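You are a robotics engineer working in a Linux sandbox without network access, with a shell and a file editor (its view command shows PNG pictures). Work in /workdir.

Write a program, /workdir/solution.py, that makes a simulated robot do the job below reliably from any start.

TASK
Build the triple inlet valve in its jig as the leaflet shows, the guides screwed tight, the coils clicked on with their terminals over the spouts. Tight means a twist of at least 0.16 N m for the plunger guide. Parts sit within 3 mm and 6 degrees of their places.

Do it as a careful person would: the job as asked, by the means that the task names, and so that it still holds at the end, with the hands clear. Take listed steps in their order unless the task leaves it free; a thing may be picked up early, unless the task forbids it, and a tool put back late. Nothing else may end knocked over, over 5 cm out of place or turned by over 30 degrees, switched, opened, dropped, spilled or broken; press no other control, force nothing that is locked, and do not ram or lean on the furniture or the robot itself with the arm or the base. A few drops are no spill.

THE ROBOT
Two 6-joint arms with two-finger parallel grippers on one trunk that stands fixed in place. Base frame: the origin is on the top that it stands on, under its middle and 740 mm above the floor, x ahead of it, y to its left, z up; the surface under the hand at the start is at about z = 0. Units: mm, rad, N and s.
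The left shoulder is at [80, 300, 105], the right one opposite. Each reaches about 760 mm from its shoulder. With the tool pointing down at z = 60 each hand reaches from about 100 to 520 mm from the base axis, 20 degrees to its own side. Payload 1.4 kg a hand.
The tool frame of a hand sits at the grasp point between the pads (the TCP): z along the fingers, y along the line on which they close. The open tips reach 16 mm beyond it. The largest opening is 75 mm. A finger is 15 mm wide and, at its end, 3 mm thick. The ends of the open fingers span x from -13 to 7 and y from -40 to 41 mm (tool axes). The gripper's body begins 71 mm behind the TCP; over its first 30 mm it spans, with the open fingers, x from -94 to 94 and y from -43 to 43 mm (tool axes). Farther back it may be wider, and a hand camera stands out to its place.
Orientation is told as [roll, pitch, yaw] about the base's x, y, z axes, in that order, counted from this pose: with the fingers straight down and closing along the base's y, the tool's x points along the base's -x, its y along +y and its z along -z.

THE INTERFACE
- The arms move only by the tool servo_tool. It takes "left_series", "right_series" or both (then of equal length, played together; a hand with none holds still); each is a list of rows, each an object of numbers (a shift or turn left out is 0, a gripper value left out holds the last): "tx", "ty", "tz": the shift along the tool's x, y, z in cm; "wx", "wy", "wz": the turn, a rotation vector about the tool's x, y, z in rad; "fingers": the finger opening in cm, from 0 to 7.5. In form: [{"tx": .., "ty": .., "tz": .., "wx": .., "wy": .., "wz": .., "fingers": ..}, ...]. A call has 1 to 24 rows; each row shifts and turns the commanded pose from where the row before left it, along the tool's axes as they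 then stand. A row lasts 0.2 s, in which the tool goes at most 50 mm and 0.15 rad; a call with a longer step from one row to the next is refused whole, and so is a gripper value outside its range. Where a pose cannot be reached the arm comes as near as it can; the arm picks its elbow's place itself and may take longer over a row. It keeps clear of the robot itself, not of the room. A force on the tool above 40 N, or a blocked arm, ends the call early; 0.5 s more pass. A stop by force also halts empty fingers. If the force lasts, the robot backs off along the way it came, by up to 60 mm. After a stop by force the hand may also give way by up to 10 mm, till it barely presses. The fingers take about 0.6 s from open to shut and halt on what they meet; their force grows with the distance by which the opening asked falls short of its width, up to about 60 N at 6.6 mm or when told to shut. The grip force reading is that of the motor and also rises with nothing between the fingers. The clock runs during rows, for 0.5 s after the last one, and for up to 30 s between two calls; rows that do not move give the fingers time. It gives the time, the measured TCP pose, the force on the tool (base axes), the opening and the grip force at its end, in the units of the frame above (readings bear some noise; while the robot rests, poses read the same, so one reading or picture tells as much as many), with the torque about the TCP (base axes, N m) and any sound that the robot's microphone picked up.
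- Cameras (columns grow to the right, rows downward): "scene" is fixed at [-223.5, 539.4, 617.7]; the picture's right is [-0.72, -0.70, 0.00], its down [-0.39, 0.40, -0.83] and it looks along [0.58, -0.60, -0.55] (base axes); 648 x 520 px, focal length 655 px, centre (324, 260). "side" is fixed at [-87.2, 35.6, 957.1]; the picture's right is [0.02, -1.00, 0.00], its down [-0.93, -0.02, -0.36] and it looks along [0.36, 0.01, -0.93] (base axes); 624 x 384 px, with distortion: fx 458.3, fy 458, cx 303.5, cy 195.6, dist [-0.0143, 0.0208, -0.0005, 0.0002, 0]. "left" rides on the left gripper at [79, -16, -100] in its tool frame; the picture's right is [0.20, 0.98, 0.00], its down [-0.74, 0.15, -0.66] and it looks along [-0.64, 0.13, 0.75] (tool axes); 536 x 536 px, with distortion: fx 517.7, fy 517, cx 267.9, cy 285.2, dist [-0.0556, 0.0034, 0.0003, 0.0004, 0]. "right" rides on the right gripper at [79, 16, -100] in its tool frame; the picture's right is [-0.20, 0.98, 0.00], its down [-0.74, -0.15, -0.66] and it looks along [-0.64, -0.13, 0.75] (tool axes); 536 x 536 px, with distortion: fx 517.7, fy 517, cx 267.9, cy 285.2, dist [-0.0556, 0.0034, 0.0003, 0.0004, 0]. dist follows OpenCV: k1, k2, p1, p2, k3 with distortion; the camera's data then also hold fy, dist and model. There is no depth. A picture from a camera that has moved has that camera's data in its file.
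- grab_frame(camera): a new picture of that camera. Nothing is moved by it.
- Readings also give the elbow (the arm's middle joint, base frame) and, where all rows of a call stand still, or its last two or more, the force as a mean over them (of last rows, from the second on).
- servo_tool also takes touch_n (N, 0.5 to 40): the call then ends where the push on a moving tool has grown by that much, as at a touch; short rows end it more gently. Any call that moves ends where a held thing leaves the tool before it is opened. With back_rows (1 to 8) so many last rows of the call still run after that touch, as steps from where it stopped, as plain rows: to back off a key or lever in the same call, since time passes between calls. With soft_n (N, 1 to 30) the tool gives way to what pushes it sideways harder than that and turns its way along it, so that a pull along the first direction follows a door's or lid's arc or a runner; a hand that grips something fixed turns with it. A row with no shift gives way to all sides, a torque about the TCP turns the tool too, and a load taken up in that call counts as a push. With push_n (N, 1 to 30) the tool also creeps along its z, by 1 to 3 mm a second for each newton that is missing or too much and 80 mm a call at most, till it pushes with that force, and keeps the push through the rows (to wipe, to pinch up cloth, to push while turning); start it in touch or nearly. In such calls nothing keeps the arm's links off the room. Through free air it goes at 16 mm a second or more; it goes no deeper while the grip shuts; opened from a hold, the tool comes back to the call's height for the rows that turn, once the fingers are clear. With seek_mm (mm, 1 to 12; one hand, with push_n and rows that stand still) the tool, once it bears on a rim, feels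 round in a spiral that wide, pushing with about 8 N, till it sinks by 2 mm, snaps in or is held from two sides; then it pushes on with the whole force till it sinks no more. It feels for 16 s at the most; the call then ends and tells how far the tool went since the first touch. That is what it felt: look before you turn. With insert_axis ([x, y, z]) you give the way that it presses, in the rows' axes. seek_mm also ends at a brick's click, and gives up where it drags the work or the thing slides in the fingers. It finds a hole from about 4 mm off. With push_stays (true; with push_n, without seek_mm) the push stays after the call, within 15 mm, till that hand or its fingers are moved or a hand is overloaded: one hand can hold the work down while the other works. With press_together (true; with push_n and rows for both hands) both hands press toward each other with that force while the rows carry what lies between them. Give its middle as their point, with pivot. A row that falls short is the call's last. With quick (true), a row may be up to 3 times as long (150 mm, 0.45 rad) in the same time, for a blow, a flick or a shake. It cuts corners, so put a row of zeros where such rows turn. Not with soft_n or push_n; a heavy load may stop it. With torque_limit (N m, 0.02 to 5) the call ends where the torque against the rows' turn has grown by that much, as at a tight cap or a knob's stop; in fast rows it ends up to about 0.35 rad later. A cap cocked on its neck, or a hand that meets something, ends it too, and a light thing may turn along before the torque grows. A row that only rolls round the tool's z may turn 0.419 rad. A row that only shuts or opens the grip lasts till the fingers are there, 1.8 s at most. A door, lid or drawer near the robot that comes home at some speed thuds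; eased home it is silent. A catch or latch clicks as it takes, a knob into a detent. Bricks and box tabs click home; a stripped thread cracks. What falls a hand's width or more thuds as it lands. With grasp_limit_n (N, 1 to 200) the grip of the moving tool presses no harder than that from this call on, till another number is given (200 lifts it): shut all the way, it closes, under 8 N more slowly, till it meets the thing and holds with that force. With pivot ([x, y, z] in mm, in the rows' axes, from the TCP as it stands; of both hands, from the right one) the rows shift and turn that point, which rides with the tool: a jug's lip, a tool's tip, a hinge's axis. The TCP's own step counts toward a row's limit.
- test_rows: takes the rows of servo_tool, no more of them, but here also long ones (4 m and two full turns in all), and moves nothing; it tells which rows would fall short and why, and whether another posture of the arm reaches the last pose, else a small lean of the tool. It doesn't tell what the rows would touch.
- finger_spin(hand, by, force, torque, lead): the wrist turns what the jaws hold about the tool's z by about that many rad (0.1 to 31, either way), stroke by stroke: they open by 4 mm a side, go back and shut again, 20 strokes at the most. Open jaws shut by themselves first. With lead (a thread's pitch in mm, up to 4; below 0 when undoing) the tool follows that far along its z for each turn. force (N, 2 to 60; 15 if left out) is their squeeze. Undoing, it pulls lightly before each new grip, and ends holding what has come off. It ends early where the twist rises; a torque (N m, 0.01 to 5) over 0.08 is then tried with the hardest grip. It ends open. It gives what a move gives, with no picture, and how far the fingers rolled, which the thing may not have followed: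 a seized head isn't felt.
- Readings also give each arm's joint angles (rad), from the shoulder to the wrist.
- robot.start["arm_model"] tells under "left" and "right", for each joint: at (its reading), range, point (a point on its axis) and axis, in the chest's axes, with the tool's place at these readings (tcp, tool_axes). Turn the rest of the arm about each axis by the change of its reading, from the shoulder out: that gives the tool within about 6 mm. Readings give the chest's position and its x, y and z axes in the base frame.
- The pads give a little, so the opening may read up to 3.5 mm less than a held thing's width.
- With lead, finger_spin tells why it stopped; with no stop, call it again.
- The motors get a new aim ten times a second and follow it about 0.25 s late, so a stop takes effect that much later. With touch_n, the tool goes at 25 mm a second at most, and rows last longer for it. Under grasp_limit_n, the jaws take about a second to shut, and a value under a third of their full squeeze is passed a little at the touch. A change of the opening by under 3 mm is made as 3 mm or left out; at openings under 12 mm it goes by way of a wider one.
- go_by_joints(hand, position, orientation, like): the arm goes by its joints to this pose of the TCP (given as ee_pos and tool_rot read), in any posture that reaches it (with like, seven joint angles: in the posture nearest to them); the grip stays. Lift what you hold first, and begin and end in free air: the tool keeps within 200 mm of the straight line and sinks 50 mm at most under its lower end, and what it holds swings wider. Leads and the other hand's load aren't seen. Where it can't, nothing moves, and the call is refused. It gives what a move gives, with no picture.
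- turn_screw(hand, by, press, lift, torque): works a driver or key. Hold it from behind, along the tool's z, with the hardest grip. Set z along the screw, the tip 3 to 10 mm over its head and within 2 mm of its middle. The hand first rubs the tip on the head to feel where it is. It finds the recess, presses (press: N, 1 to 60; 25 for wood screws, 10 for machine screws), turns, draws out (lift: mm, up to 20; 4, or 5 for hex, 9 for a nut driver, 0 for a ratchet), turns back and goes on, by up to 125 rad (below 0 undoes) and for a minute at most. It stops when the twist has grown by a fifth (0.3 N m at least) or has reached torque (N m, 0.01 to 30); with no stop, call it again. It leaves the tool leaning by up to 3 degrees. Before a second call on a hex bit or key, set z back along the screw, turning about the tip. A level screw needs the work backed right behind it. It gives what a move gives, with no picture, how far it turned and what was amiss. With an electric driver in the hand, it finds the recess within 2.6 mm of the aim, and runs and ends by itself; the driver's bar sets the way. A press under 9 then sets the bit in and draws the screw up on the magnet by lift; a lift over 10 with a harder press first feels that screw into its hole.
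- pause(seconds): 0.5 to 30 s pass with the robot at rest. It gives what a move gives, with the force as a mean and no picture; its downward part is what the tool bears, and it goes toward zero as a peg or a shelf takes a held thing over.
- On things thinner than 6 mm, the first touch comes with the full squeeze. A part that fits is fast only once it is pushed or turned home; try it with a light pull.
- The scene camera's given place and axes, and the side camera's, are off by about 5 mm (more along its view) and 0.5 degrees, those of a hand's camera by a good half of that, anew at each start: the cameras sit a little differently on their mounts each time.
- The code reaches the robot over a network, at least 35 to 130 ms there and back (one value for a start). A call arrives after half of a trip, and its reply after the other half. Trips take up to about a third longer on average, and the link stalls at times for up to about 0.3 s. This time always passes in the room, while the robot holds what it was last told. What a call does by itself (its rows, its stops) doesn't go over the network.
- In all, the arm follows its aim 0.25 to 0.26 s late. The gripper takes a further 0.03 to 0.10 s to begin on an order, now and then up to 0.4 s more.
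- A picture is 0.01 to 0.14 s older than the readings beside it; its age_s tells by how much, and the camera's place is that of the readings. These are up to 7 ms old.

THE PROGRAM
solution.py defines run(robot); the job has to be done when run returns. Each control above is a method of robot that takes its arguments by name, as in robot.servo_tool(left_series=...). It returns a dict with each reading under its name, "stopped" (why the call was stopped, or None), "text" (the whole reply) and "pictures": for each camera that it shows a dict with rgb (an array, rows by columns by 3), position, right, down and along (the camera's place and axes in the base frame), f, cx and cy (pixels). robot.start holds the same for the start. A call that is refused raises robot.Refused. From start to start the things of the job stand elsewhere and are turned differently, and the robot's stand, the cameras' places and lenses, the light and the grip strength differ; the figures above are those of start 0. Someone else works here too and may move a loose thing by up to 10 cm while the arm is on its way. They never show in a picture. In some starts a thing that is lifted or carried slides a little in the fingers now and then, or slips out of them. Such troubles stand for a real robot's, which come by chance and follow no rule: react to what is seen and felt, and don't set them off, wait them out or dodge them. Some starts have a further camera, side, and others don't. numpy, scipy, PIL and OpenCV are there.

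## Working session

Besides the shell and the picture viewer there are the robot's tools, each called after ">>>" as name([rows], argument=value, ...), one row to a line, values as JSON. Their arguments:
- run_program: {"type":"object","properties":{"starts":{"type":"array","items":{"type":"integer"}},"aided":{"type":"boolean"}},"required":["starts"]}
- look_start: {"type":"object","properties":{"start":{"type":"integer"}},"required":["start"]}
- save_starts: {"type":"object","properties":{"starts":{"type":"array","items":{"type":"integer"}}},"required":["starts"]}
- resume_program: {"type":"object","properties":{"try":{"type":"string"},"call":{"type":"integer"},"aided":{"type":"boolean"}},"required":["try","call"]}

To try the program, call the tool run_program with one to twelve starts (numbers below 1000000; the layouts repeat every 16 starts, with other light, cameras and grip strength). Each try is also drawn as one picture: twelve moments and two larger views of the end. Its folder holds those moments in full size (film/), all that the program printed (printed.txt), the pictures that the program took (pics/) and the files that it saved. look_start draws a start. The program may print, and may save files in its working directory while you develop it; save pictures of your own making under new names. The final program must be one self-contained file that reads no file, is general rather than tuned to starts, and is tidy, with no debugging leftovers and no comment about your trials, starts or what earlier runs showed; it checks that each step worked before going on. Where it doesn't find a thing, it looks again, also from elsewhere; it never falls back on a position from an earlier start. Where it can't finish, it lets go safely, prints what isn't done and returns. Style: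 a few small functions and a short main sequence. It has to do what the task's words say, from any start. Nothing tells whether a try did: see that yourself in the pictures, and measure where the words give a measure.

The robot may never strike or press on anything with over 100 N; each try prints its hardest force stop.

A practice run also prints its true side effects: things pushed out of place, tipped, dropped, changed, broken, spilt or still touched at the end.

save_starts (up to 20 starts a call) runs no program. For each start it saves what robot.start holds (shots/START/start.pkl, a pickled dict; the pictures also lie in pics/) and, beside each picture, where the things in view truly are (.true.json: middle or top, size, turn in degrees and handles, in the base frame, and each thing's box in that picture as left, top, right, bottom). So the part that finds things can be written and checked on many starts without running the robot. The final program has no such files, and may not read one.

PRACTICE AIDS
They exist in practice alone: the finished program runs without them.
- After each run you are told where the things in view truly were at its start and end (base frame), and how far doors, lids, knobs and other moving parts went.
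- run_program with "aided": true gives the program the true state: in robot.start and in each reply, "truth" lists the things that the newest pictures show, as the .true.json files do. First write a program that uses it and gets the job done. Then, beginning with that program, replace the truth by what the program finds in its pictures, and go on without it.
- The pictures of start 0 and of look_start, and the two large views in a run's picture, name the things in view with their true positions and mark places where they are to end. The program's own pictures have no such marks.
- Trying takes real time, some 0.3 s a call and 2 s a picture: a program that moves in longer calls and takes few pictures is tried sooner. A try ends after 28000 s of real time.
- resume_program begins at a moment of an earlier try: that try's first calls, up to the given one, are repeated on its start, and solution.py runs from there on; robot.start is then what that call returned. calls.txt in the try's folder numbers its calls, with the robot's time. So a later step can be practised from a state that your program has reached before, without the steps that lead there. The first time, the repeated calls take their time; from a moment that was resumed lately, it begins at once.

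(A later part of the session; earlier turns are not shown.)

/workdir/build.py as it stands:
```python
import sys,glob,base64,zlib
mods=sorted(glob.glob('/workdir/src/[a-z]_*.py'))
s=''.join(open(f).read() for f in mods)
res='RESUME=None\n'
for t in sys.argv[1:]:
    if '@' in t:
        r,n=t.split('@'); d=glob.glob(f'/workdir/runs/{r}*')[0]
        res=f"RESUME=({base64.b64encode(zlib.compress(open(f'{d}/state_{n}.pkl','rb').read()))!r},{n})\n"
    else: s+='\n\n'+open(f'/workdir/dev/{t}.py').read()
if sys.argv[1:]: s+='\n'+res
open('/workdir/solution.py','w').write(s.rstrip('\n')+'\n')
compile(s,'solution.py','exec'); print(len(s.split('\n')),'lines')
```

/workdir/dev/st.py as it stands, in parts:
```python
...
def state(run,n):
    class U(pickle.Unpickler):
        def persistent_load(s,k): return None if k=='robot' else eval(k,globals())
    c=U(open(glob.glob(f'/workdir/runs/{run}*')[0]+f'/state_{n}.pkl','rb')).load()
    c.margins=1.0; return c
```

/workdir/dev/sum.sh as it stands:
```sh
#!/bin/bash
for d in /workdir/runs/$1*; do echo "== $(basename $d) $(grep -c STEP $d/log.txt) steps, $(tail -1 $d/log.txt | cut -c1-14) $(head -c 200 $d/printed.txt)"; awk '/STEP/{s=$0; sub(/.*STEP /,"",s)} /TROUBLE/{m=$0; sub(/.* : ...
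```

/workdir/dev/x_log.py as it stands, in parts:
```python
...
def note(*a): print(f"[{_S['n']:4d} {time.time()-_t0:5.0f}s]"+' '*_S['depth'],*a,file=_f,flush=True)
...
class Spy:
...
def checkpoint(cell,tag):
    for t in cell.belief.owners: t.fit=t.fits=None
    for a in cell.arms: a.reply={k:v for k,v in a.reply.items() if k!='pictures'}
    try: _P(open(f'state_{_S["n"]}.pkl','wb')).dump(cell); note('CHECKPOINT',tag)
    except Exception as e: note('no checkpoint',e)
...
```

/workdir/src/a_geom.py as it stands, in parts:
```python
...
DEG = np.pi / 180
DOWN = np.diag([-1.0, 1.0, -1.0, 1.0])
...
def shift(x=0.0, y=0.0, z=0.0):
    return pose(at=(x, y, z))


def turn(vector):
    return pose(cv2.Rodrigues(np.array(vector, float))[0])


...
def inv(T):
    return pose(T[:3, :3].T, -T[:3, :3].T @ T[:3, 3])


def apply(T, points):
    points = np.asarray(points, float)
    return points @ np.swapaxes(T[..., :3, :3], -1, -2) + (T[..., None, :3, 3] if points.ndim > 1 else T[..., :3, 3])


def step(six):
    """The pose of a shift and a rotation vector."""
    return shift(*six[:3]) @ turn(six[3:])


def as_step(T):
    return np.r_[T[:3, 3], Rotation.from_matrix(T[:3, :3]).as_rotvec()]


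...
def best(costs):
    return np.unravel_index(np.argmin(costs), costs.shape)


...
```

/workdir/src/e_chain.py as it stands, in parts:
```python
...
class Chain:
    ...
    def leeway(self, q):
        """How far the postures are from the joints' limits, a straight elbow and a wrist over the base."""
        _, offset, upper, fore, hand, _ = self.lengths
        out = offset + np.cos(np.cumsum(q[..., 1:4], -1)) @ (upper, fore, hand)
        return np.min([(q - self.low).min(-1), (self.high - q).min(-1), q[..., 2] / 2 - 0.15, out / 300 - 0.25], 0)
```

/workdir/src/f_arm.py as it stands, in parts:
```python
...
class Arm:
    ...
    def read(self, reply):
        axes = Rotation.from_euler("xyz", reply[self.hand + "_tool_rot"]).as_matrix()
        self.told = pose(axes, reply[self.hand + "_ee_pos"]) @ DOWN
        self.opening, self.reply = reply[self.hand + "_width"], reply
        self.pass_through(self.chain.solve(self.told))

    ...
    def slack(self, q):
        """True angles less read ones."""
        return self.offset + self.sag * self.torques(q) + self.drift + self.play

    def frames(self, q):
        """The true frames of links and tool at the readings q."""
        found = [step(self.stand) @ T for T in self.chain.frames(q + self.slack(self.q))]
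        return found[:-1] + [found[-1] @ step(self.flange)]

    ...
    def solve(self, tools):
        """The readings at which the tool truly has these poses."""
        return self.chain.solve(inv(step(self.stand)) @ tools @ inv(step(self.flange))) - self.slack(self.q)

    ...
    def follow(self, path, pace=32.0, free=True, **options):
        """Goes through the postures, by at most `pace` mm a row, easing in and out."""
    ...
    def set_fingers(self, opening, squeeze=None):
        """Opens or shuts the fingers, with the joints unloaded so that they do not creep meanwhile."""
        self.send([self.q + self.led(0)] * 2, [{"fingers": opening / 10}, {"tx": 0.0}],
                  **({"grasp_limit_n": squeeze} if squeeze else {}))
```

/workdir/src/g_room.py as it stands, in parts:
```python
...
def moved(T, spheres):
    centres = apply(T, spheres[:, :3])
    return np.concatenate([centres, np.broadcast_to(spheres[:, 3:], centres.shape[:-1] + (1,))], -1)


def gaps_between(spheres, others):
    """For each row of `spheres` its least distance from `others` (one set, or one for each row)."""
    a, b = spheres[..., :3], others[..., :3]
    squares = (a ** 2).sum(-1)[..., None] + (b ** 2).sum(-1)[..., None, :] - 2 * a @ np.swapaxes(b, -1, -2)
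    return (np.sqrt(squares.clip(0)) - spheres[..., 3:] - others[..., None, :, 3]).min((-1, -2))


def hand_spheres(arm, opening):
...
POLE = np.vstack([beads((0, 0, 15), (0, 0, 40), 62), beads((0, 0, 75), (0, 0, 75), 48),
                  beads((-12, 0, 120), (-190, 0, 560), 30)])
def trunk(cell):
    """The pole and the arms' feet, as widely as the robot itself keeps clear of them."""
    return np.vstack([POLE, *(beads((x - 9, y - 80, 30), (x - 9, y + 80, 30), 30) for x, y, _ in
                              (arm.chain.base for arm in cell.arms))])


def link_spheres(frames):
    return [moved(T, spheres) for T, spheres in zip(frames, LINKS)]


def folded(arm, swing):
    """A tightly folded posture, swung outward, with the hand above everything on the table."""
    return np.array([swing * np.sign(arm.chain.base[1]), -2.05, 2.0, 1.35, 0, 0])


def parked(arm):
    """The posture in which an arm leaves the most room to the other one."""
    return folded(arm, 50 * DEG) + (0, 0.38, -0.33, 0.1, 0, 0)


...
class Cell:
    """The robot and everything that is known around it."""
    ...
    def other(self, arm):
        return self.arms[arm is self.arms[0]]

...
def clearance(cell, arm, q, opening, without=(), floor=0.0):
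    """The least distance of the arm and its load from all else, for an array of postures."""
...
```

>>> run_program(starts=[80,83,84,104,49,53,55,82,89,77,78,79])

```text
start 80: the program ran to its end; ended at 1786 s after 919 calls; force stops 0; side effects: none; picture: runs/035_start80/film.png
truly, at the start (base frame, mm): valve body middle [411.0, 148.0, 17.0], turned 88.0 degrees; diaphragm middle [306.0, 261.0, 10.0], turned 57.0 degrees; plunger middle [225.0, -215.0, 20.0], turned -90.0 degrees; diaphragm middle [341.0, 316.0, 10.0], turned 179.0 degrees; plunger middle [265.0, -215.0, 20.0], turned -90.0 degrees; diaphragm middle [85.0, -32.0, 10.0], turned 27.0 degrees; plunger middle [305.0, -215.0, 20.0], turned -90.0 degrees; plunger guide middle [2.0, -111.0, 14.0], turned 14.0 degrees; coil middle [375.0, -294.0, 12.0], turned 89.0 degrees; plunger guide middle [343.0, 16.0, 14.0], turned -43.0 degrees; coil middle [105.0, -134.0, 12.0], turned -143.0 degrees; plunger guide middle [148.0, -72.0, 14.0], turned -95.0 degrees; coil middle [253.0, -328.0, 12.0], turned 144.0 degrees; leaflet middle [601.0, -79.0, 133.0], turned -91.0 degrees
truly, at the end (base frame, mm): valve body middle [253.0, -50.0, 25.0], turned -90.0 degrees; diaphragm middle [255.0, -50.0, 44.0], turned 98.0 degrees; diaphragm middle [255.0, -105.0, 44.0], turned 50.0 degrees; diaphragm middle [254.0, 5.0, 44.0], turned -18.0 degrees; plunger guide middle [255.0, -50.0, 60.0], turned -106.0 degrees; coil middle [248.0, -105.0, 71.0], turned -90.0 degrees; plunger guide middle [255.0, 5.0, 60.0], turned -116.0 degrees; coil middle [248.0, 5.0, 71.0], turned -90.0 degrees; plunger guide middle [255.0, -105.0, 60.0], turned -100.0 degrees; coil middle [248.0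, -50.0, 71.0], turned -90.0 degrees

start 83: the program ran to its end; ended at 1639 s after 867 calls; force stops 0; side effects: none; picture: runs/035_start83/film.png
truly, at the start (base frame, mm): valve body middle [213.0, 322.0, 17.0], turned -136.0 degrees; diaphragm middle [413.0, 40.0, 10.0], turned 57.0 degrees; diaphragm middle [429.0, -25.0, 10.0], turned 20.0 degrees; diaphragm middle [344.0, 202.0, 10.0], turned -14.0 degrees; plunger middle [355.0, -265.0, 20.0], turned -90.0 degrees; plunger guide middle [184.0, -193.0, 14.0], turned -146.0 degrees; coil middle [258.0, -346.0, 12.0], turned -125.0 degrees; plunger guide middle [210.0, 14.0, 14.0], turned -159.0 degrees; coil middle [476.0, -351.0, 12.0], turned -16.0 degrees; plunger guide middle [443.0, -500.0, 14.0], turned 111.0 degrees; coil middle [422.0, -102.0, 12.0], turned -100.0 degrees; leaflet middle [623.0, -166.0, 133.0], turned -86.0 degrees
truly, at the end (base frame, mm): valve body middle [303.0, -99.0, 25.0], turned -90.0 degrees; diaphragm middle [304.0, -99.0, 44.0], turned -54.0 degrees; diaphragm middle [304.0, -154.0, 44.0], turned -83.0 degrees; diaphragm middle [305.0, -45.0, 44.0], turned -59.0 degrees; plunger guide middle [305.0, -44.0, 60.0], turned 13.0 degrees; coil middle [298.0, -99.0, 71.0], turned -90.0 degrees; plunger guide middle [305.0, -154.0, 60.0], turned -72.0 degrees; coil middle [298.0, -44.0, 71.0], turned -90.0 degrees; plunger guide middle [305.0, -99.0, 60.0], turned -65.0 degrees; coil middle [298.0, -154.0, 71.0], turned -90.0 degrees

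start 84: the program ran to its end; ended at 1700 s after 826 calls; force stops 0; side effects: none; picture: runs/035_start84/film.png
truly, at the start (base frame, mm): valve body middle [197.0, -95.0, 17.0], turned -167.0 degrees; diaphragm middle [82.0, -109.0, 10.0], turned -164.0 degrees; plunger middle [275.0, -365.0, 20.0], turned -90.0 degrees; diaphragm middle [310.0, 134.0, 10.0], turned 68.0 degrees; plunger middle [315.0, -365.0, 20.0], turned -90.0 degrees; diaphragm middle [413.0, -216.0, 10.0], turned -114.0 degrees; plunger middle [355.0, -365.0, 20.0], turned -90.0 degrees; plunger guide middle [447.0, -366.0, 14.0], turned 171.0 degrees; coil middle [279.0, -478.0, 12.0], turned 12.0 degrees; plunger guide middle [230.0, -205.0, 14.0], turned -48.0 degrees; coil middle [159.0, -319.0, 12.0], turned -66.0 degrees; plunger guide middle [45.0, -463.0, 14.0], turned -61.0 degrees; coil middle [396.0, -425.0, 12.0], turned -111.0 degrees; leaflet middle [612.0, -110.0, 133.0], turned -97.0 degrees
truly, at the end (base frame, mm): valve body middle [304.0, -201.0, 25.0], turned -90.0 degrees; diaphragm middle [304.0, -256.0, 44.0], turned 131.0 degrees; diaphragm middle [305.0, -201.0, 44.0], turned 36.0 degrees; diaphragm middle [305.0, -145.0, 44.0], turned -92.0 degrees; plunger guide middle [305.0, -201.0, 60.0], turned 167.0 degrees; coil middle [298.0, -201.0, 71.0], turned -91.0 degrees; plunger guide middle [305.0, -146.0, 60.0], turned 20.0 degrees; coil middle [299.0, -146.0, 71.0], turned -91.0 degrees; plunger guide middle [305.0, -256.0, 60.0], turned -169.0 degrees; coil middle [298.0, -256.0, 71.0], turned -91.0 degrees

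start 104: the program ran to its end; ended at 445 s after 215 calls; force stops 0; side effects: none; picture: runs/035_start104/film.png
truly, at the start (base frame, mm): valve body middle [30.0, 473.0, 17.0], turned 152.0 degrees; diaphragm middle [316.0, 237.0, 10.0], turned 172.0 degrees; diaphragm middle [5.0, 228.0, 10.0], turned 106.0 degrees; diaphragm middle [302.0, 300.0, 10.0], turned 43.0 degrees; plunger guide middle [457.0, -153.0, 14.0], turned -46.0 degrees; coil middle [113.0, -3.0, 12.0], turned -141.0 degrees; plunger guide middle [370.0, -190.0, 14.0], turned -49.0 degrees; coil middle [321.0, -31.0, 12.0], turned -39.0 degrees; plunger guide middle [134.0, -115.0, 14.0], turned -140.0 degrees; coil middle [316.0, 150.0, 12.0], turned 24.0 degrees; leaflet middle [466.0, 283.0, 133.0], turned -91.0 degrees
truly, at the end (base frame, mm): valve body middle [204.0, 200.0, 25.0], turned -90.0 degrees; diaphragm middle [205.0, 200.0, 44.0], turned -142.0 degrees; diaphragm middle [5.0, 228.0, 10.0], turned 106.0 degrees; diaphragm middle [206.0, 145.0, 44.0], turned 66.0 degrees; plunger middle [255.0, 35.0, 20.0], turned -90.0 degrees; plunger guide middle [457.0, -153.0, 14.0], turned -46.0 degrees; coil middle [113.0, -3.0, 12.0], turned -141.0 degrees; plunger guide middle [370.0, -190.0, 14.0], turned -49.0 degrees; coil middle [321.0, -31.0, 12.0], turned -39.0 degrees; plunger guide middle [134.0, -115.0, 14.0], turned -140.0 degrees; coil middle [316.0, 150.0, 12.0], turned 24.0 degrees; leaflet middle [466.0, 283.0, 133.0], turned -91.0 degrees
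Stopped, as the arm was stopped on its way. Not done: put in the left diaphragm; put in the right plunger; put in the middle plunger; put in the left plunger; set on the right guide; screw the right guide tight; set on the middle guide; screw the middle guide tight; set on the left guide; screw the left guide tight; click on the right coil; click on the middle coil; click on the left coil

start 49: the program ran to its end; ended at 1656 s after 814 calls; force stops 0; side effects: none; picture: runs/035_start49/film.png
truly, at the start (base frame, mm): valve body middle [213.0, 341.0, 17.0], turned 176.0 degrees; diaphragm middle [160.0, 54.0, 10.0], turned 157.0 degrees; plunger middle [225.0, -115.0, 20.0], turned -90.0 degrees; diaphragm middle [161.0, 191.0, 10.0], turned 148.0 degrees; plunger middle [265.0, -115.0, 20.0], turned -90.0 degrees; diaphragm middle [346.0, 209.0, 10.0], turned 108.0 degrees; plunger guide middle [253.0, -305.0, 14.0], turned 159.0 degrees; coil middle [424.0, -236.0, 12.0], turned 140.0 degrees; plunger guide middle [358.0, -185.0, 14.0], turned -86.0 degrees; coil middle [380.0, -74.0, 12.0], turned -40.0 degrees; plunger guide middle [409.0, 20.0, 14.0], turned 10.0 degrees; coil middle [58.0, -123.0, 12.0], turned 149.0 degrees; leaflet middle [569.0, 158.0, 133.0], turned -82.0 degrees
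truly, at the end (base frame, mm): valve body middle [253.0, 50.0, 25.0], turned -90.0 degrees; diaphragm middle [254.0, 50.0, 44.0], turned 159.0 degrees; diaphragm middle [254.0, -5.0, 44.0], turned 100.0 degrees; diaphragm middle [255.0, 105.0, 44.0], turned 71.0 degrees; plunger guide middle [254.0, 50.0, 60.0], turned -36.0 degrees; coil middle [248.0, -5.0, 71.0], turned -90.0 degrees; plunger guide middle [254.0, -5.0, 60.0], turned 171.0 degrees; coil middle [248.0, 105.0, 71.0], turned -90.0 degrees; plunger guide middle [255.0, 105.0, 60.0], turned 80.0 degrees; coil middle [248.0, 50.0, 71.0], turned -91.0 degrees

start 53: the program ran to its end; ended at 1530 s after 764 calls; force stops 0; side effects: none; picture: runs/035_start53/film.png
truly, at the start (base frame, mm): valve body middle [423.0, 234.0, 17.0], turned -145.0 degrees; diaphragm middle [140.0, 196.0, 10.0], turned 114.0 degrees; plunger middle [275.0, -115.0, 20.0], turned -90.0 degrees; diaphragm middle [266.0, 225.0, 10.0], turned 45.0 degrees; plunger middle [315.0, -115.0, 20.0], turned -90.0 degrees; diaphragm middle [368.0, 396.0, 10.0], turned -127.0 degrees; plunger middle [355.0, -115.0, 20.0], turned -90.0 degrees; plunger guide middle [345.0, -216.0, 14.0], turned -11.0 degrees; coil middle [130.0, 65.0, 12.0], turned -154.0 degrees; plunger guide middle [191.0, 41.0, 14.0], turned 87.0 degrees; coil middle [410.0, 30.0, 12.0], turned -83.0 degrees; plunger guide middle [460.0, -105.0, 14.0], turned -85.0 degrees; coil middle [132.0, -88.0, 12.0], turned 79.0 degrees; leaflet middle [632.0, 80.0, 133.0], turned -92.0 degrees
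truly, at the end (base frame, mm): valve body middle [304.0, 50.0, 25.0], turned -90.0 degrees; diaphragm middle [304.0, -5.0, 44.0], turned 78.0 degrees; diaphragm middle [305.0, 50.0, 44.0], turned -27.0 degrees; diaphragm middle [306.0, 106.0, 44.0], turned -177.0 degrees; plunger guide middle [305.0, -5.0, 60.0], turned 24.0 degrees; coil middle [298.0, 50.0, 71.0], turned -91.0 degrees; plunger guide middle [305.0, 50.0, 60.0], turned -120.0 degrees; coil middle [299.0, 105.0, 71.0], turned -91.0 degrees; plunger guide middle [305.0, 105.0, 60.0], turned -122.0 degrees; coil middle [298.0, -5.0, 71.0], turned -90.0 degrees

start 55: the program ran to its end; ended at 1594 s after 779 calls; force stops 0; side effects: none; picture: runs/035_start55/film.png
truly, at the start (base frame, mm): valve body middle [209.0, 179.0, 17.0], turned -105.0 degrees; diaphragm middle [493.0, 252.0, 10.0], turned -149.0 degrees; plunger middle [275.0, -215.0, 20.0], turned -90.0 degrees; diaphragm middle [447.0, 153.0, 10.0], turned 141.0 degrees; diaphragm middle [341.0, 178.0, 10.0], turned -47.0 degrees; plunger guide middle [132.0, -25.0, 14.0], turned 172.0 degrees; coil middle [377.0, -322.0, 12.0], turned 66.0 degrees; plunger guide middle [224.0, -336.0, 14.0], turned -132.0 degrees; coil middle [444.0, -324.0, 12.0], turned -1.0 degrees; plunger guide middle [177.0, -91.0, 14.0], turned 110.0 degrees; coil middle [464.0, -118.0, 12.0], turned -16.0 degrees; leaflet middle [635.0, -176.0, 133.0], turned -93.0 degrees
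truly, at the end (base frame, mm): valve body middle [304.0, -49.0, 25.0], turned -91.0 degrees; diaphragm middle [304.0, -104.0, 44.0], turned 146.0 degrees; diaphragm middle [306.0, 6.0, 44.0], turned 118.0 degrees; diaphragm middle [305.0, -49.0, 44.0], turned -83.0 degrees; plunger guide middle [305.0, -104.0, 60.0], turned 28.0 degrees; coil middle [298.0, -104.0, 71.0], turned -91.0 degrees; plunger guide middle [306.0, 6.0, 60.0], turned -54.0 degrees; coil middle [298.0, -49.0, 71.0], turned -90.0 degrees; plunger guide middle [305.0, -49.0, 60.0], turned 53.0 degrees; coil middle [299.0, 6.0, 71.0], turned -90.0 degrees

start 82: the program ran to its end; ended at 1563 s after 773 calls; force stops 0; side effects: none; picture: runs/035_start82/film.png
truly, at the start (base frame, mm): valve body middle [423.0, 353.0, 17.0], turned -105.0 degrees; diaphragm middle [283.0, 233.0, 10.0], turned 108.0 degrees; plunger middle [225.0, -115.0, 20.0], turned -90.0 degrees; diaphragm middle [403.0, 176.0, 10.0], turned 159.0 degrees; plunger middle [265.0, -115.0, 20.0], turned -90.0 degrees; diaphragm middle [96.0, 35.0, 10.0], turned -30.0 degrees; plunger middle [305.0, -115.0, 20.0], turned -90.0 degrees; plunger guide middle [376.0, -94.0, 14.0], turned 155.0 degrees; coil middle [148.0, -60.0, 12.0], turned -132.0 degrees; plunger guide middle [182.0, 97.0, 14.0], turned 102.0 degrees; coil middle [36.0, -130.0, 12.0], turned -119.0 degrees; plunger guide middle [348.0, -340.0, 14.0], turned 142.0 degrees; coil middle [456.0, -48.0, 12.0], turned -155.0 degrees; leaflet middle [619.0, 65.0, 133.0], turned -91.0 degrees
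truly, at the end (base frame, mm): valve body middle [254.0, 50.0, 25.0], turned -90.0 degrees; diaphragm middle [256.0, 105.0, 44.0], turned 96.0 degrees; diaphragm middle [255.0, 51.0, 44.0], turned 125.0 degrees; diaphragm middle [254.0, -5.0, 44.0], turned -49.0 degrees; plunger guide middle [255.0, 50.0, 60.0], turned -153.0 degrees; coil middle [249.0, 105.0, 71.0], turned -91.0 degrees; plunger guide middle [256.0, 105.0, 60.0], turned 47.0 degrees; coil middle [248.0, 50.0, 71.0], turned -91.0 degrees; plunger guide middle [255.0, -5.0, 60.0], turned -78.0 degrees; coil middle [248.0, -5.0, 71.0], turned -90.0 degrees

start 89: the program ran to its end; ended at 1721 s after 892 calls; force stops 0; side effects: none; picture: runs/035_start89/film.png
truly, at the start (base frame, mm): valve body middle [456.0, 186.0, 17.0], turned -20.0 degrees; diaphragm middle [199.0, 27.0, 10.0], turned -116.0 degrees; plunger middle [275.0, -165.0, 20.0], turned -90.0 degrees; diaphragm middle [383.0, -58.0, 10.0], turned 122.0 degrees; plunger middle [315.0, -165.0, 20.0], turned -90.0 degrees; diaphragm middle [418.0, 9.0, 10.0], turned -103.0 degrees; plunger middle [355.0, -165.0, 20.0], turned -90.0 degrees; plunger guide middle [262.0, -380.0, 14.0], turned -96.0 degrees; coil middle [76.0, -64.0, 12.0], turned -6.0 degrees; plunger guide middle [439.0, -102.0, 14.0], turned -127.0 degrees; coil middle [179.0, -197.0, 12.0], turned 88.0 degrees; plunger guide middle [377.0, -281.0, 14.0], turned 129.0 degrees; coil middle [465.0, -164.0, 12.0], turned 1.0 degrees; leaflet middle [646.0, -111.0, 133.0], turned -97.0 degrees
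truly, at the end (base frame, mm): valve body middle [304.0, 0.0, 25.0], turned -90.0 degrees; diaphragm middle [305.0, -55.0, 44.0], turned -134.0 degrees; diaphragm middle [306.0, 0.0, 44.0], turned -130.0 degrees; diaphragm middle [305.0, 55.0, 44.0], turned -97.0 degrees; plunger guide middle [305.0, -55.0, 60.0], turned -114.0 degrees; coil middle [298.0, 55.0, 71.0], turned -91.0 degrees; plunger guide middle [305.0, 0.0, 60.0], turned 156.0 degrees; coil middle [298.0, -55.0, 71.0], turned -90.0 degrees; plunger guide middle [305.0, 55.0, 60.0], turned 168.0 degrees; coil middle [298.0, 0.0, 71.0], turned -90.0 degrees

start 77: the program ran to its end; ended at 1668 s after 857 calls; force stops 0; side effects: none; picture: runs/035_start77/film.png
truly, at the start (base frame, mm): valve body middle [164.0, -84.0, 17.0], turned 139.0 degrees; diaphragm middle [306.0, 86.0, 10.0], turned -129.0 degrees; diaphragm middle [379.0, 308.0, 10.0], turned -48.0 degrees; diaphragm middle [459.0, -143.0, 10.0], turned 169.0 degrees; plunger guide middle [575.0, -315.0, 14.0], turned -26.0 degrees; coil middle [458.0, -309.0, 12.0], turned 98.0 degrees; plunger guide middle [381.0, -69.0, 14.0], turned 156.0 degrees; coil middle [279.0, -284.0, 12.0], turned -90.0 degrees; plunger guide middle [307.0, -435.0, 14.0], turned 156.0 degrees; coil middle [453.0, -189.0, 12.0], turned -91.0 degrees; leaflet middle [618.0, -20.0, 133.0], turned -94.0 degrees
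truly, at the end (base frame, mm): valve body middle [303.0, -50.0, 25.0], turned -90.0 degrees; diaphragm middle [305.0, 6.0, 44.0], turned -174.0 degrees; diaphragm middle [304.0, -104.0, 44.0], turned -123.0 degrees; diaphragm middle [304.0, -49.0, 44.0], turned 150.0 degrees; plunger guide middle [305.0, 5.0, 60.0], turned -66.0 degrees; coil middle [298.0, -105.0, 71.0], turned -90.0 degrees; plunger guide middle [305.0, -50.0, 60.0], turned 117.0 degrees; coil middle [298.0, -50.0, 71.0], turned -90.0 degrees; plunger guide middle [304.0, -105.0, 60.0], turned -66.0 degrees; coil middle [299.0, 5.0, 71.0], turned -91.0 degrees

start 78: the program ran to its end; ended at 1810 s after 923 calls; force stops 0; side effects: none; picture: runs/035_start78/film.png
truly, at the start (base frame, mm): valve body middle [188.0, 391.0, 17.0], turned 11.0 degrees; diaphragm middle [375.0, 394.0, 10.0], turned -174.0 degrees; diaphragm middle [222.0, 554.0, 10.0], turned 121.0 degrees; diaphragm middle [316.0, 553.0, 10.0], turned 73.0 degrees; plunger guide middle [81.0, 95.0, 14.0], turned 116.0 degrees; coil middle [200.0, 124.0, 12.0], turned -126.0 degrees; plunger guide middle [178.0, -16.0, 14.0], turned 154.0 degrees; coil middle [456.0, -55.0, 12.0], turned -175.0 degrees; plunger guide middle [98.0, -29.0, 14.0], turned -41.0 degrees; coil middle [320.0, -142.0, 12.0], turned 77.0 degrees; leaflet middle [554.0, 214.0, 133.0], turned -91.0 degrees
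truly, at the end (base frame, mm): valve body middle [303.0, 201.0, 25.0], turned -90.0 degrees; diaphragm middle [305.0, 255.0, 44.0], turned 145.0 degrees; diaphragm middle [304.0, 146.0, 44.0], turned -86.0 degrees; plunger guide middle [305.0, 201.0, 60.0], turned 149.0 degrees; coil middle [298.0, 201.0, 71.0], turned -90.0 degrees; plunger guide middle [304.0, 146.0, 60.0], turned -33.0 degrees; coil middle [298.0, 256.0, 71.0], turned -91.0 degrees; plunger guide middle [305.0, 256.0, 60.0], turned -180.0 degrees; coil middle [298.0, 146.0, 71.0], turned -90.0 degrees; leaflet middle [554.0, 214.0, 133.0], turned -91.0 degrees

start 79: the program ran to its end; ended at 1714 s after 879 calls; force stops 0; side effects: none; picture: runs/035_start79/film.png
truly, at the start (base frame, mm): valve body middle [345.0, 313.0, 17.0], turned -78.0 degrees; diaphragm middle [455.0, 171.0, 10.0], turned 167.0 degrees; diaphragm middle [512.0, 310.0, 10.0], turned 180.0 degrees; diaphragm middle [444.0, -29.0, 10.0], turned -174.0 degrees; plunger guide middle [508.0, -277.0, 14.0], turned 140.0 degrees; coil middle [484.0, -112.0, 12.0], turned -170.0 degrees; plunger guide middle [361.0, -303.0, 14.0], turned -36.0 degrees; coil middle [242.0, -392.0, 12.0], turned 17.0 degrees; plunger guide middle [452.0, 92.0, 14.0], turned -62.0 degrees; coil middle [203.0, -254.0, 12.0], turned -65.0 degrees; leaflet middle [629.0, 52.0, 133.0], turned -91.0 degrees
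truly, at the end (base frame, mm): valve body middle [303.0, 0.0, 25.0], turned -90.0 degrees; diaphragm middle [304.0, -54.0, 44.0], turned 123.0 degrees; diaphragm middle [304.0, 0.0, 44.0], turned 70.0 degrees; diaphragm middle [304.0, 55.0, 44.0], turned -148.0 degrees; plunger guide middle [304.0, 0.0, 60.0], turned 164.0 degrees; coil middle [298.0, 55.0, 71.0], turned -90.0 degrees; plunger guide middle [305.0, 55.0, 60.0], turned 68.0 degrees; coil middle [298.0, 0.0, 71.0], turned -90.0 degrees; plunger guide middle [304.0, -55.0, 60.0], turned 142.0 degrees; coil middle [298.0, -55.0, 71.0], turned -90.0 degrees
```

```bash
cd /workdir; dev/sum.sh 035 5 | cut -c1-190 | grep -v "^== .*16 steps" ; tail -qn1 runs/035*/log.txt | cut -c15- | tr '\n' ' '; echo; grep -n "FOLLOW" runs/035_start104/log.txt | head -4 | cut -c1-400; awk '/STEP fit_diaphragm \(55/{f=1} f' runs/035_start104/log.txt | head -30 | cut -c1-260
```

```text
== 035_start104 4 steps, [ 215   465s]  Stopped, as the arm was stopped on its way. Not done: put in the left diaphragm; put in the right plunger; put in the middle plunger; put in the left 
[ 169   416s] fit_diaphragm (55.0,) >> servo_tool {} None right hand out of reach, approached as far as the arm can: row 6 (row 6: the arm would meet the other arm; short by 16.0 mm and 0.01
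[ 169   416s] fit_diaphragm (55.0,) :: the arm was stopped on its way
[ 171   417s] fit_diaphragm (55.0,) >> servo_tool {} None right hand out of reach, approached as far as the arm can: row 3 (row 3: the arm would meet the other arm; short by 5.0 mm and 0.017
[ 172   418s] fit_diaphragm (55.0,) >> servo_tool {} None the left upper arm leant on something, up to 11 N
[ 173   423s] fit_diaphragm (55.0,) >> servo_tool {} None the left upper arm leant on something, up to 5 N
[ 108   278s] fit_diaphragm (-55.0,) :: the diaphragm is not where it was
[ 193   412s] fit_diaphragm (55.0,) :: the diaphragm is not where it was
[ 583  1106s] fit_guide (55.0,) >> servo_tool {} None right hand out of reach, approached as far as the arm can: row 3 (row 3: the arm would meet the robot's body; short by 5.0 mm and 0.0 ra
[ 583  1106s] fit_guide (55.0,) :: the hand could not go where it should
[ 116   315s] fit_diaphragm (-55.0,) :: the diaphragm is not where it was
[ 104   291s] fit_body () >> servo_tool {} stopped in row 6 (left hand): the held thing left the tool; the commanded pose is now the measured one stopped in row 6 (left hand): the held thing
[ 104   291s] fit_body () :: the arm was stopped on its way
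[ 141   340s] fit_diaphragm (-55.0,) :: the diaphragm is not where it was
[ 762  1629s] fit_coil (55.0,) >> servo_tool {} None right hand out of reach, approached as far as the arm can: row 11 (row 11: the arm would meet the robot's body; short by 4.0 mm and 0.035
[ 762  1629s] fit_coil (55.0,) :: the arm was stopped on its way
END 251 MB END 242 MB END 250 MB END 256 MB END 247 MB END 246 MB END 243 MB END 249 MB END 246 MB END 242 MB END 252 MB END 243 MB 
225:[ 169   416s]    FOLLOW failed [ 1.4  -1.18  1.05  0.98 -0.42  0.35] -> [[ 1.79 -0.92  1.03  0.86 -0.46  0.51]] at [ 1.62 -1.03  1.03  0.93 -0.44  0.44] [1.621, 0.538, 0.0, 1.271, 0.684, 2.012, 0.442]
232:[ 171   417s]  FOLLOW failed [ 1.62 -1.03  1.03  0.93 -0.44  0.44] -> [[ 1.62 -1.03  1.01  0.95 -0.44  0.44]
254:[ 180   430s]    FOLLOW failed [ 1.78 -0.67  0.56  1.29 -0.44  0.8 ] -> [[ 1.78 -0.67  0.58  1.28 -0.44  0.8 ]
263:[ 181   430s]  FOLLOW failed [ 1.78 -0.67  0.57  1.28 -0.44  0.81] -> [[ 1.78 -0.67  0.55  1.3  -0.44  0.81]
[ 163   408s] STEP fit_diaphragm (55.0,)
[ 163   408s] CHECKPOINT fit_diaphragm
[ 163   408s] find_parts
[ 163   408s] fetch diaphragm@[  1. 232.  10.]
[ 163   409s]  pick right diaphragm@[  1. 232.  10.]
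[ 163   409s]   reach_for right diaphragm@[  1. 232.  10.]
[ 164   410s]      fingers 27.0 -> 27.2 0.1 crept [-2.34  1.52 -0.29]
[ 169   416s]       >> servo_tool {} None right hand out of reach, approached as far as the arm can: row 6 (row 6: the arm would meet the other arm; short by 16.0 mm and 0.017 rad)
[ 169   416s]    FOLLOW failed [ 1.4  -1.18  1.05  0.98 -0.42  0.35] -> [[ 1.79 -0.92  1.03  0.86 -0.46  0.51]] at [ 1.62 -1.03  1.03  0.93 -0.44  0.44] [1.621, 0.538, 0.0, 1.271, 0.684, 2.012, 0.442]
[ 169   416s]    !! TROUBLE in reach_for : the arm was stopped on its way
[ 169   416s]   !! TROUBLE in pick : the arm was stopped on its way
[ 169   416s]  !! TROUBLE in fetch : the arm was stopped on its way
[ 169   416s] free_hands
[ 170   417s]    fingers 75 -> 75.0 0.0 crept [0.2  0.39 0.31]
[ 171   417s]     >> servo_tool {} None right hand out of reach, approached as far as the arm can: row 3 (row 3: the arm would meet the other arm; short by 5.0 mm and 0.017 rad)
[ 171   417s]  FOLLOW failed [ 1.62 -1.03  1.03  0.93 -0.44  0.44] -> [[ 1.62 -1.03  1.01  0.95 -0.44  0.44]
 [ 1.62 -1.03  0.99  0.97 -0.44  0.44]
 [ 1.62 -1.03  0.97  0.99 -0.44  0.44]
 [ 1.62 -1.03  0.95  1.01 -0.44  0.44]
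 [ 1.62 -1.03  0.92  1.03 -0.44  0.44]
 [ 1.62 -1.03  0.9   1.05 -0.44  0.44]
 [ 1.62 -1.03  0.88  1.07 -0.44  0.44]
 [ 1.62 -1.02  0.85  1.09 -0.44  0.44]
 [ 1.62 -1.02  0.83  1.11 -0.44  0.44]
 [ 1.62 -1.01  0.8   1.14 -0.44  0.44]] at [ 1.62 -1.03  1.    0.93 -0.44  0.44] [1.621, 0.539, 0.0, 1.243, 0.688, 2.012, 0.442]
[ 172   418s]     >> servo_tool {} None the left upper arm leant on something, up to 11 N
[ 172   418s]    fingers 75 -> 74.5 0.1 crept [ 1.91 -3.08  0.38]
[ 172   418s] find_parts
[ 172   419s] fetch diaphragm@[  1. 232.  10.]
[ 172   422s]  pick right diaphragm@[  1. 232.  10.]
```

```bash
cd /workdir && for r in $(ls -d runs/0*_start{8,24,40,56,72,88} 2>/dev/null); do echo "== $r"; grep -E "reach_for .* diaphragm@\[ *-?[0-9]{1,2}\. +2[23]" -A4 $r/log.txt | grep -E "reach_for|>>|TROUBLE|see dia" | head -4 | cut -c1-170; done; awk '/STEP fit_diaphragm \(55/{f=1} f' runs/035_start104/log.txt | sed -n '30,200p' | grep -E ">>|reach_for (l|r)|FOLLOW" | cut -c1-250 | head -16; ls runs/035_start104/film
```

```text
== runs/020_start24
== runs/021_start8
== runs/025_start40
[ 138   200s]   reach_for left diaphragm@[  1. 231.  10.]
[ 141   203s]       >> servo_tool {} None left hand out of reach, approached as far as the arm can: row 7 (row 7: the arm would meet the robot's body; short by 19.0 mm an
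[ 141   203s]    !! TROUBLE in reach_for : the arm was stopped on its way
== runs/026_start8
== runs/027_start56
[ 158   259s]   reach_for right diaphragm@[  5. 230.  10.]
[ 161   269s]    !! TROUBLE in reach_for : no free way for the arm
[ 161   269s]   !! TROUBLE in pick : no free way for the arm
[ 161   269s]  !! TROUBLE in fetch : no free way for the arm
== runs/029_start72
== runs/031_start88
[ 158   406s]   reach_for right diaphragm@[  3. 231.  10.]
[ 165   420s]      see diaphragm ok s=0.64  (1.6 -0.6 -0.9 -0.1 -0.2 -0.1)
[ 166   421s]       >> servo_tool {} None right hand out of reach, approached as far as the arm can: row 2 (row 2: the arm would meet the robot's body; short by 5.0 mm an
[ 169   425s]   reach_for left diaphragm@[  3. 231.  10.]
[ 172   422s]   reach_for right diaphragm@[  1. 232.  10.]
[ 173   423s]       >> servo_tool {} None the left upper arm leant on something, up to 5 N
[ 180   430s]       >> servo_tool {} None right hand out of reach, approached as far as the arm can: row 3 (row 3: the arm would meet the robot's body; short by 5.0 mm and 0.0 rad)
[ 180   430s]    FOLLOW failed [ 1.78 -0.67  0.56  1.29 -0.44  0.8 ] -> [[ 1.78 -0.67  0.58  1.28 -0.44  0.8 ]
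[ 181   430s]     >> servo_tool {} None right hand out of reach, approached as far as the arm can: row 1 (row 1: the arm would meet the robot's body; short by 6.0 mm and 0.017 rad)
[ 181   430s]  FOLLOW failed [ 1.78 -0.67  0.57  1.28 -0.44  0.81] -> [[ 1.78 -0.67  0.55  1.3  -0.44  0.81]
[ 182   431s]     >> servo_tool {} None right hand out of reach, approached as far as the arm can: row 1 (row 1: the arm would meet the robot's body; short by 3.0 mm and 0.0 rad)
[ 182   431s]   reach_for right diaphragm@[  1. 232.  10.]
[ 183   432s]       >> servo_tool {} None right hand out of reach, approached as far as the arm can: row 1 (row 1: the arm would meet the robot's body; short by 3.0 mm and 0.0 rad)
[ 184   432s]       >> servo_tool {} None right hand out of reach, approached as far as the arm can: row 1 (row 1: the arm would meet the robot's body; short by 5.0 mm and 0.017 rad)
[ 184   432s]    FOLLOW failed [ 1.78 -0.67  0.57  1.28 -0.44  0.81] -> [[ 1.7  -1.04  0.78  1.11 -0.05  0.4 ]] at [ 1.77 -0.68  0.59  1.27 -0.43  0.81] [1.775, 0.895, 0.0, 0.824, 1.031, 2.005, 0.806]
[ 185   433s]     >> servo_tool {} None right hand out of reach, approached as far as the arm can: row 1 (row 1: the arm would meet the robot's body; short by 5.0 mm and 0.017 rad)
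[ 185   433s]  FOLLOW failed [ 1.77 -0.68  0.59  1.27 -0.43  0.81] -> [[ 1.77 -0.67  0.56  1.29 -0.43  0.81]
[ 186   433s]     >> servo_tool {} None right hand out of reach, approached as far as the arm can: row 1 (row 1: the arm would meet the robot's body; short by 3.0 mm and 0.0 rad)
[ 186   434s]   reach_for right diaphragm@[  1. 232.  10.]
[ 187   434s]       >> servo_tool {} None right hand out of reach, approached as far as the arm can: row 1 (row 1: the arm would meet the robot's body; short by 3.0 mm and 0.0 rad)
00_0s.png
01_18s.png
02_33s.png
03_62s.png
04_90s.png
05_113s.png
06_137s.png
07_183s.png
08_227s.png
09_289s.png
10_362s.png
11_445s.png
```

View /workdir/runs/035_start104/film.png

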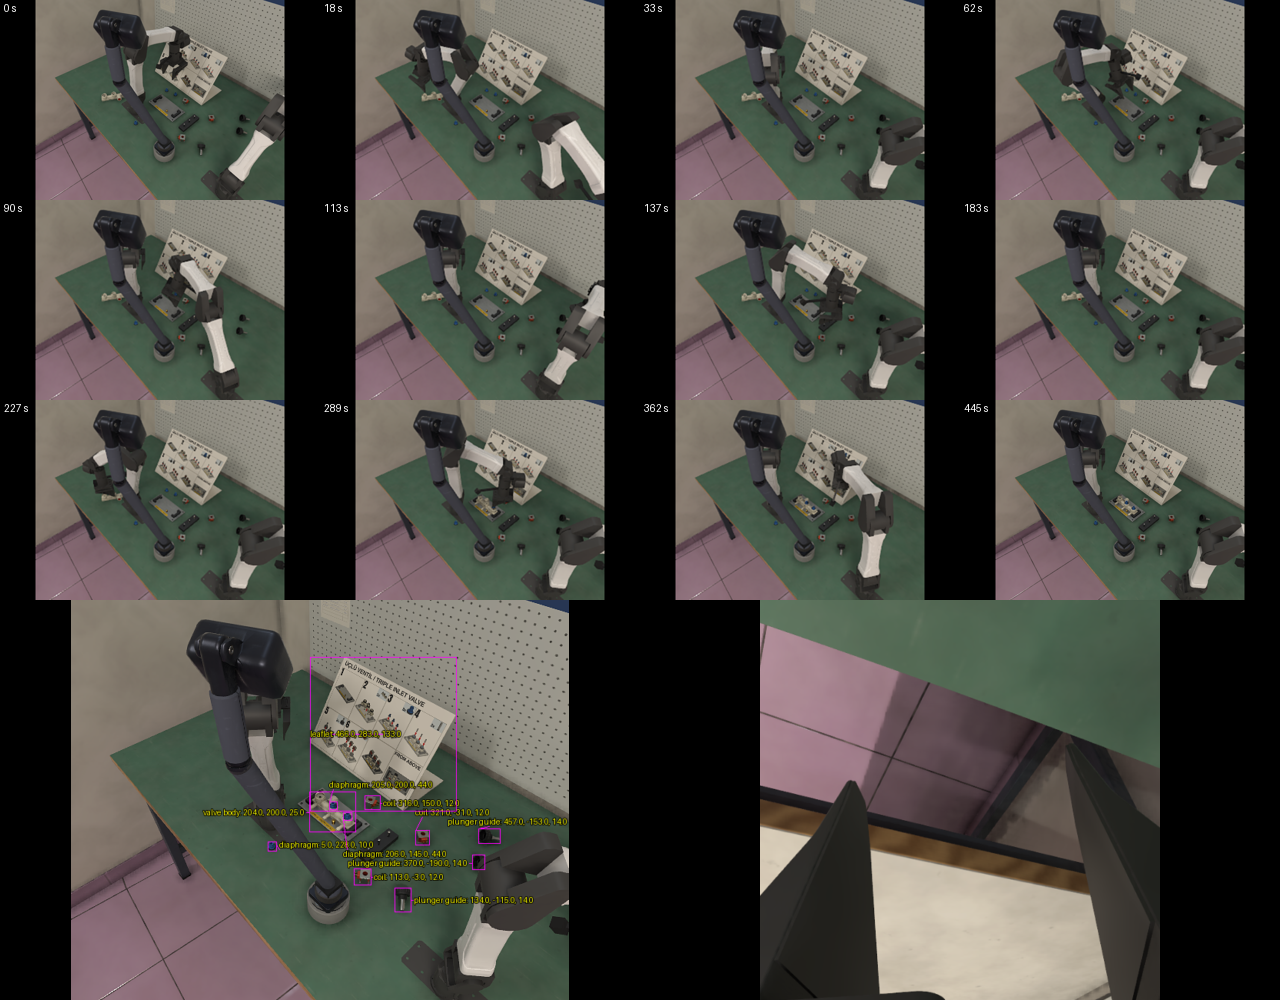

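```bash
cd /workdir && cat dev/st.py; cat > dev/t17.py <<'E'
exec(open('/workdir/dev/st.py').read())
c=state('035_start104',163); L,R=c.arms
print('L',L.q,parked(L),np.degrees(L.slack(L.q)),as_step(step(L.stand)),'\nR',np.degrees(R.slack(R.q)),R.stand)
for q in ([1.4,-1.18,1.05,0.98,-0.42,0.35],[1.62,-1.03,1.03,0.93,-0.44,0.44],[1.62,-1.03,1.0,0.93,-0.44,0.44],[1.79,-0.92,1.03,0.86,-0.46,0.51],[1.78,-0.67,0.56,1.29,-0.44,0.8]):
    q=np.array([q]); print(q,'clear',clearance(c,R,q,75),R.frames(q[0])[-1][:3,3])
    for nm,fr,fo in (('true',R.frames(q[0]),L.frames(parked(L))),('read',R.chain.frames(q[0]),L.chain.frames(parked(L)))):
        A=link_spheres(fr)+[moved(fr[-1],hand_spheres(R,75))]; B=link_spheres(fo)+[moved(fo[-1],hand_spheres(L,75))]+[POLE,trunk(c)]
        G=np.array([[gaps_between(a,b) for b in B] for a in A]); i,j=best(G[1:,:6]); a=A[i+1]; k=np.argmin([gaps_between(s[None],B[j]) for s in a])
        print('  ',nm,'other',i+1,j,G[i+1,j].round(),apply(inv(fr[-1]),a[k,:3]).round(),'pole',G[1:,6].round(),'trunk',G[5,7].round())
E
python3 dev/t17.py
```

```text
exec(open('/workdir/dev/lib.py').read())
def state(run,n):
    class U(pickle.Unpickler):
        def persistent_load(s,k): return None if k=='robot' else eval(k,globals())
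    c=U(open(glob.glob(f'/workdir/runs/{run}*')[0]+f'/state_{n}.pkl','rb')).load()
    c.margins=1.0; return c
L [-0.58 -1.74  1.89  1.45 -0.   -0.07] [ 0.87 -1.67  1.67  1.45  0.    0.  ] [-1.2   0.04  0.86 -1.73  0.16 -0.25] [-1.6   3.79  1.19 -0.   -0.01  0.01] 
R [-0.83  1.4   0.37  0.98  2.42  5.82] [ 2.13 -2.97 -1.85  0.   -0.03 -0.  ]
[[ 1.4  -1.18  1.05  0.98 -0.42  0.35]] clear [91.33] [191.74 174.6  167.21]
   true other 3 2 91.0 [ -81.   18. -166.] pole [174. 142. 180. 173. 102.] trunk 102.0
   read other 5 1 81.0 [-84.  48. -66.] pole [180. 148. 183. 176. 111.] trunk 111.0
[[ 1.62 -1.03  1.03  0.93 -0.44  0.44]] clear [5.69] [ 85.33 213.18 104.97]
   true other 5 1 6.0 [-84.  47. -66.] pole [125.  70. 120. 118.  65.] trunk 29.0
   read other 5 1 -1.0 [-84.  47. -66.] pole [130.  75. 121. 121.  68.] trunk 43.0
[[ 1.62 -1.03  1.    0.93 -0.44  0.44]] clear [0.67] [ 84.81 219.71 115.67]
   true other 5 1 1.0 [-84.  48. -66.] pole [125.  71. 121. 121.  74.] trunk 40.0
   read other 5 1 -1.0 [-84.  47. -66.] pole [130.  76. 124. 124.  77.] trunk 55.0
[[ 1.79 -0.92  1.03  0.86 -0.46  0.51]] clear [2.56] [ -2.96 224.04  54.94]
   true other 5 0 41.0 [ -4. -39.  14.] pole [86.  9. 89. 98. 73.] trunk -9.0
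   read other 5 0 35.0 [ -4. -39.  14.] pole [92. 15. 87. 99. 73.] trunk 3.0
[[ 1.78 -0.67  0.56  1.29 -0.44  0.8 ]] clear [3.2] [-10.5  231.59  46.8 ]
   true other 5 1 34.0 [-80.  10. -84.] pole [ 37.   6. 136. 132. 114.] trunk -4.0
   read other 5 1 31.0 [-84. -47. -66.] pole [ 41.  13. 133. 132. 114.] trunk 3.0
```

```bash
cd /workdir && cat > dev/x_probe.py <<'E'
def run(robot):
  try:
    cell=Cell(Spy(robot)); rng=np.random.default_rng(int(abs(robot.start['left_ee_pos'][0]*10+robot.start['right_ee_pos'][2]*1000))); out=[]
    for arm in cell.arms: arm.follow([folded(arm,0)],42); arm.follow([parked(arm)],42)
    for arm in cell.arms:
      s=np.sign(arm.chain.base[1])
      for opening,swing in ((75,-60),(20,-60),(20,-100)):
        arm.follow([folded(arm,0)],42); arm.follow([folded(arm,swing*DEG)],42); arm.set_fingers(opening); q0=arm.q.copy(); n=0
        while n<110:
            P=np.c_[rng.uniform(-40,200,400),rng.uniform(-300,300,400),rng.uniform(10,110,400)]
            T=np.array([shift(*p)@turn(Z*rng.uniform(0,6.3))@DOWN@turn(Y*rng.uniform(-.8,.8)) for p in P]); Q=arm.chain.solve(T); Q=Q[arm.chain.leeway(Q)>.05]
            for q in Q:
                up=arm.chain.solve(shift(z=60)@arm.chain.frames(q)[-1])
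                if arm.chain.leeway(up)<.03 or not -25<clearance(cell,arm,q[None],opening,floor=-99)[0]<25: continue
                path=np.vstack([np.linspace(q0,up,15)[1:],np.linspace(up,q,5)[1:]]); poses=[arm.command,*arm.chain.frames(path)[-1]]
                rows=[dict(zip(("tx","ty","tz","wx","wy","wz"),(as_step(inv(a)@b)*(.1,.1,.1,1,1,1)).tolist())) for a,b in zip(poses,poses[1:])]
                try: r=robot.test_rows(**{arm.hand+'_series':rows})
                except robot.Refused as e: note('refused',e); continue
                if not out: note({k:str(v)[:300] for k,v in r.items()})
                out.append((arm.hand,opening,q0,path,r['text'],cell.other(arm).q)); n+=1
                if n>=110: break
      arm.follow([folded(arm,0)],42); arm.follow([parked(arm)],42)
    for a in cell.arms: a.reply={}
    pickle.dump(out,open('probe.pkl','wb')); checkpoint(cell,'x')
  except Exception: note(traceback.format_exc()); print('CRASH')
E
sed -i 's/^    for arm in cell.arms: arm.follow(\[folded(arm,0)\],42); arm.follow(\[parked/    cell.floor=-99\n&/' dev/x_probe.py; python3 build.py x_log x_probe
```

```text
1941 lines
```

>>> run_program(starts=[5], aided=true)

```text
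start 5: the program ran to its end; ended at 118 s after 686 calls; force stops 0; side effects: none; picture: runs/036_start5/film.png
truly, at the start (base frame, mm): valve body middle [423.0, 234.0, 17.0], turned -145.0 degrees; diaphragm middle [140.0, 196.0, 10.0], turned 114.0 degrees; plunger middle [275.0, -115.0, 20.0], turned -90.0 degrees; diaphragm middle [266.0, 225.0, 10.0], turned 45.0 degrees; plunger middle [315.0, -115.0, 20.0], turned -90.0 degrees; diaphragm middle [368.0, 396.0, 10.0], turned -127.0 degrees; plunger middle [355.0, -115.0, 20.0], turned -90.0 degrees; plunger guide middle [345.0, -216.0, 14.0], turned -11.0 degrees; coil middle [130.0, 65.0, 12.0], turned -154.0 degrees; plunger guide middle [191.0, 41.0, 14.0], turned 87.0 degrees; coil middle [410.0, 30.0, 12.0], turned -83.0 degrees; plunger guide middle [460.0, -105.0, 14.0], turned -85.0 degrees; coil middle [132.0, -88.0, 12.0], turned 79.0 degrees; leaflet middle [632.0, 80.0, 133.0], turned -92.0 degrees
truly, at the end (base frame, mm): valve body middle [423.0, 234.0, 17.0], turned -145.0 degrees; diaphragm middle [140.0, 196.0, 10.0], turned 114.0 degrees; diaphragm middle [266.0, 225.0, 10.0], turned 45.0 degrees; diaphragm middle [368.0, 396.0, 10.0], turned -127.0 degrees; plunger guide middle [345.0, -216.0, 14.0], turned -11.0 degrees; coil middle [130.0, 65.0, 12.0], turned -154.0 degrees; plunger guide middle [191.0, 41.0, 14.0], turned 87.0 degrees; coil middle [410.0, 30.0, 12.0], turned -83.0 degrees; plunger guide middle [460.0, -105.0, 14.0], turned -85.0 degrees; coil middle [132.0, -88.0, 12.0], turned 79.0 degrees
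```

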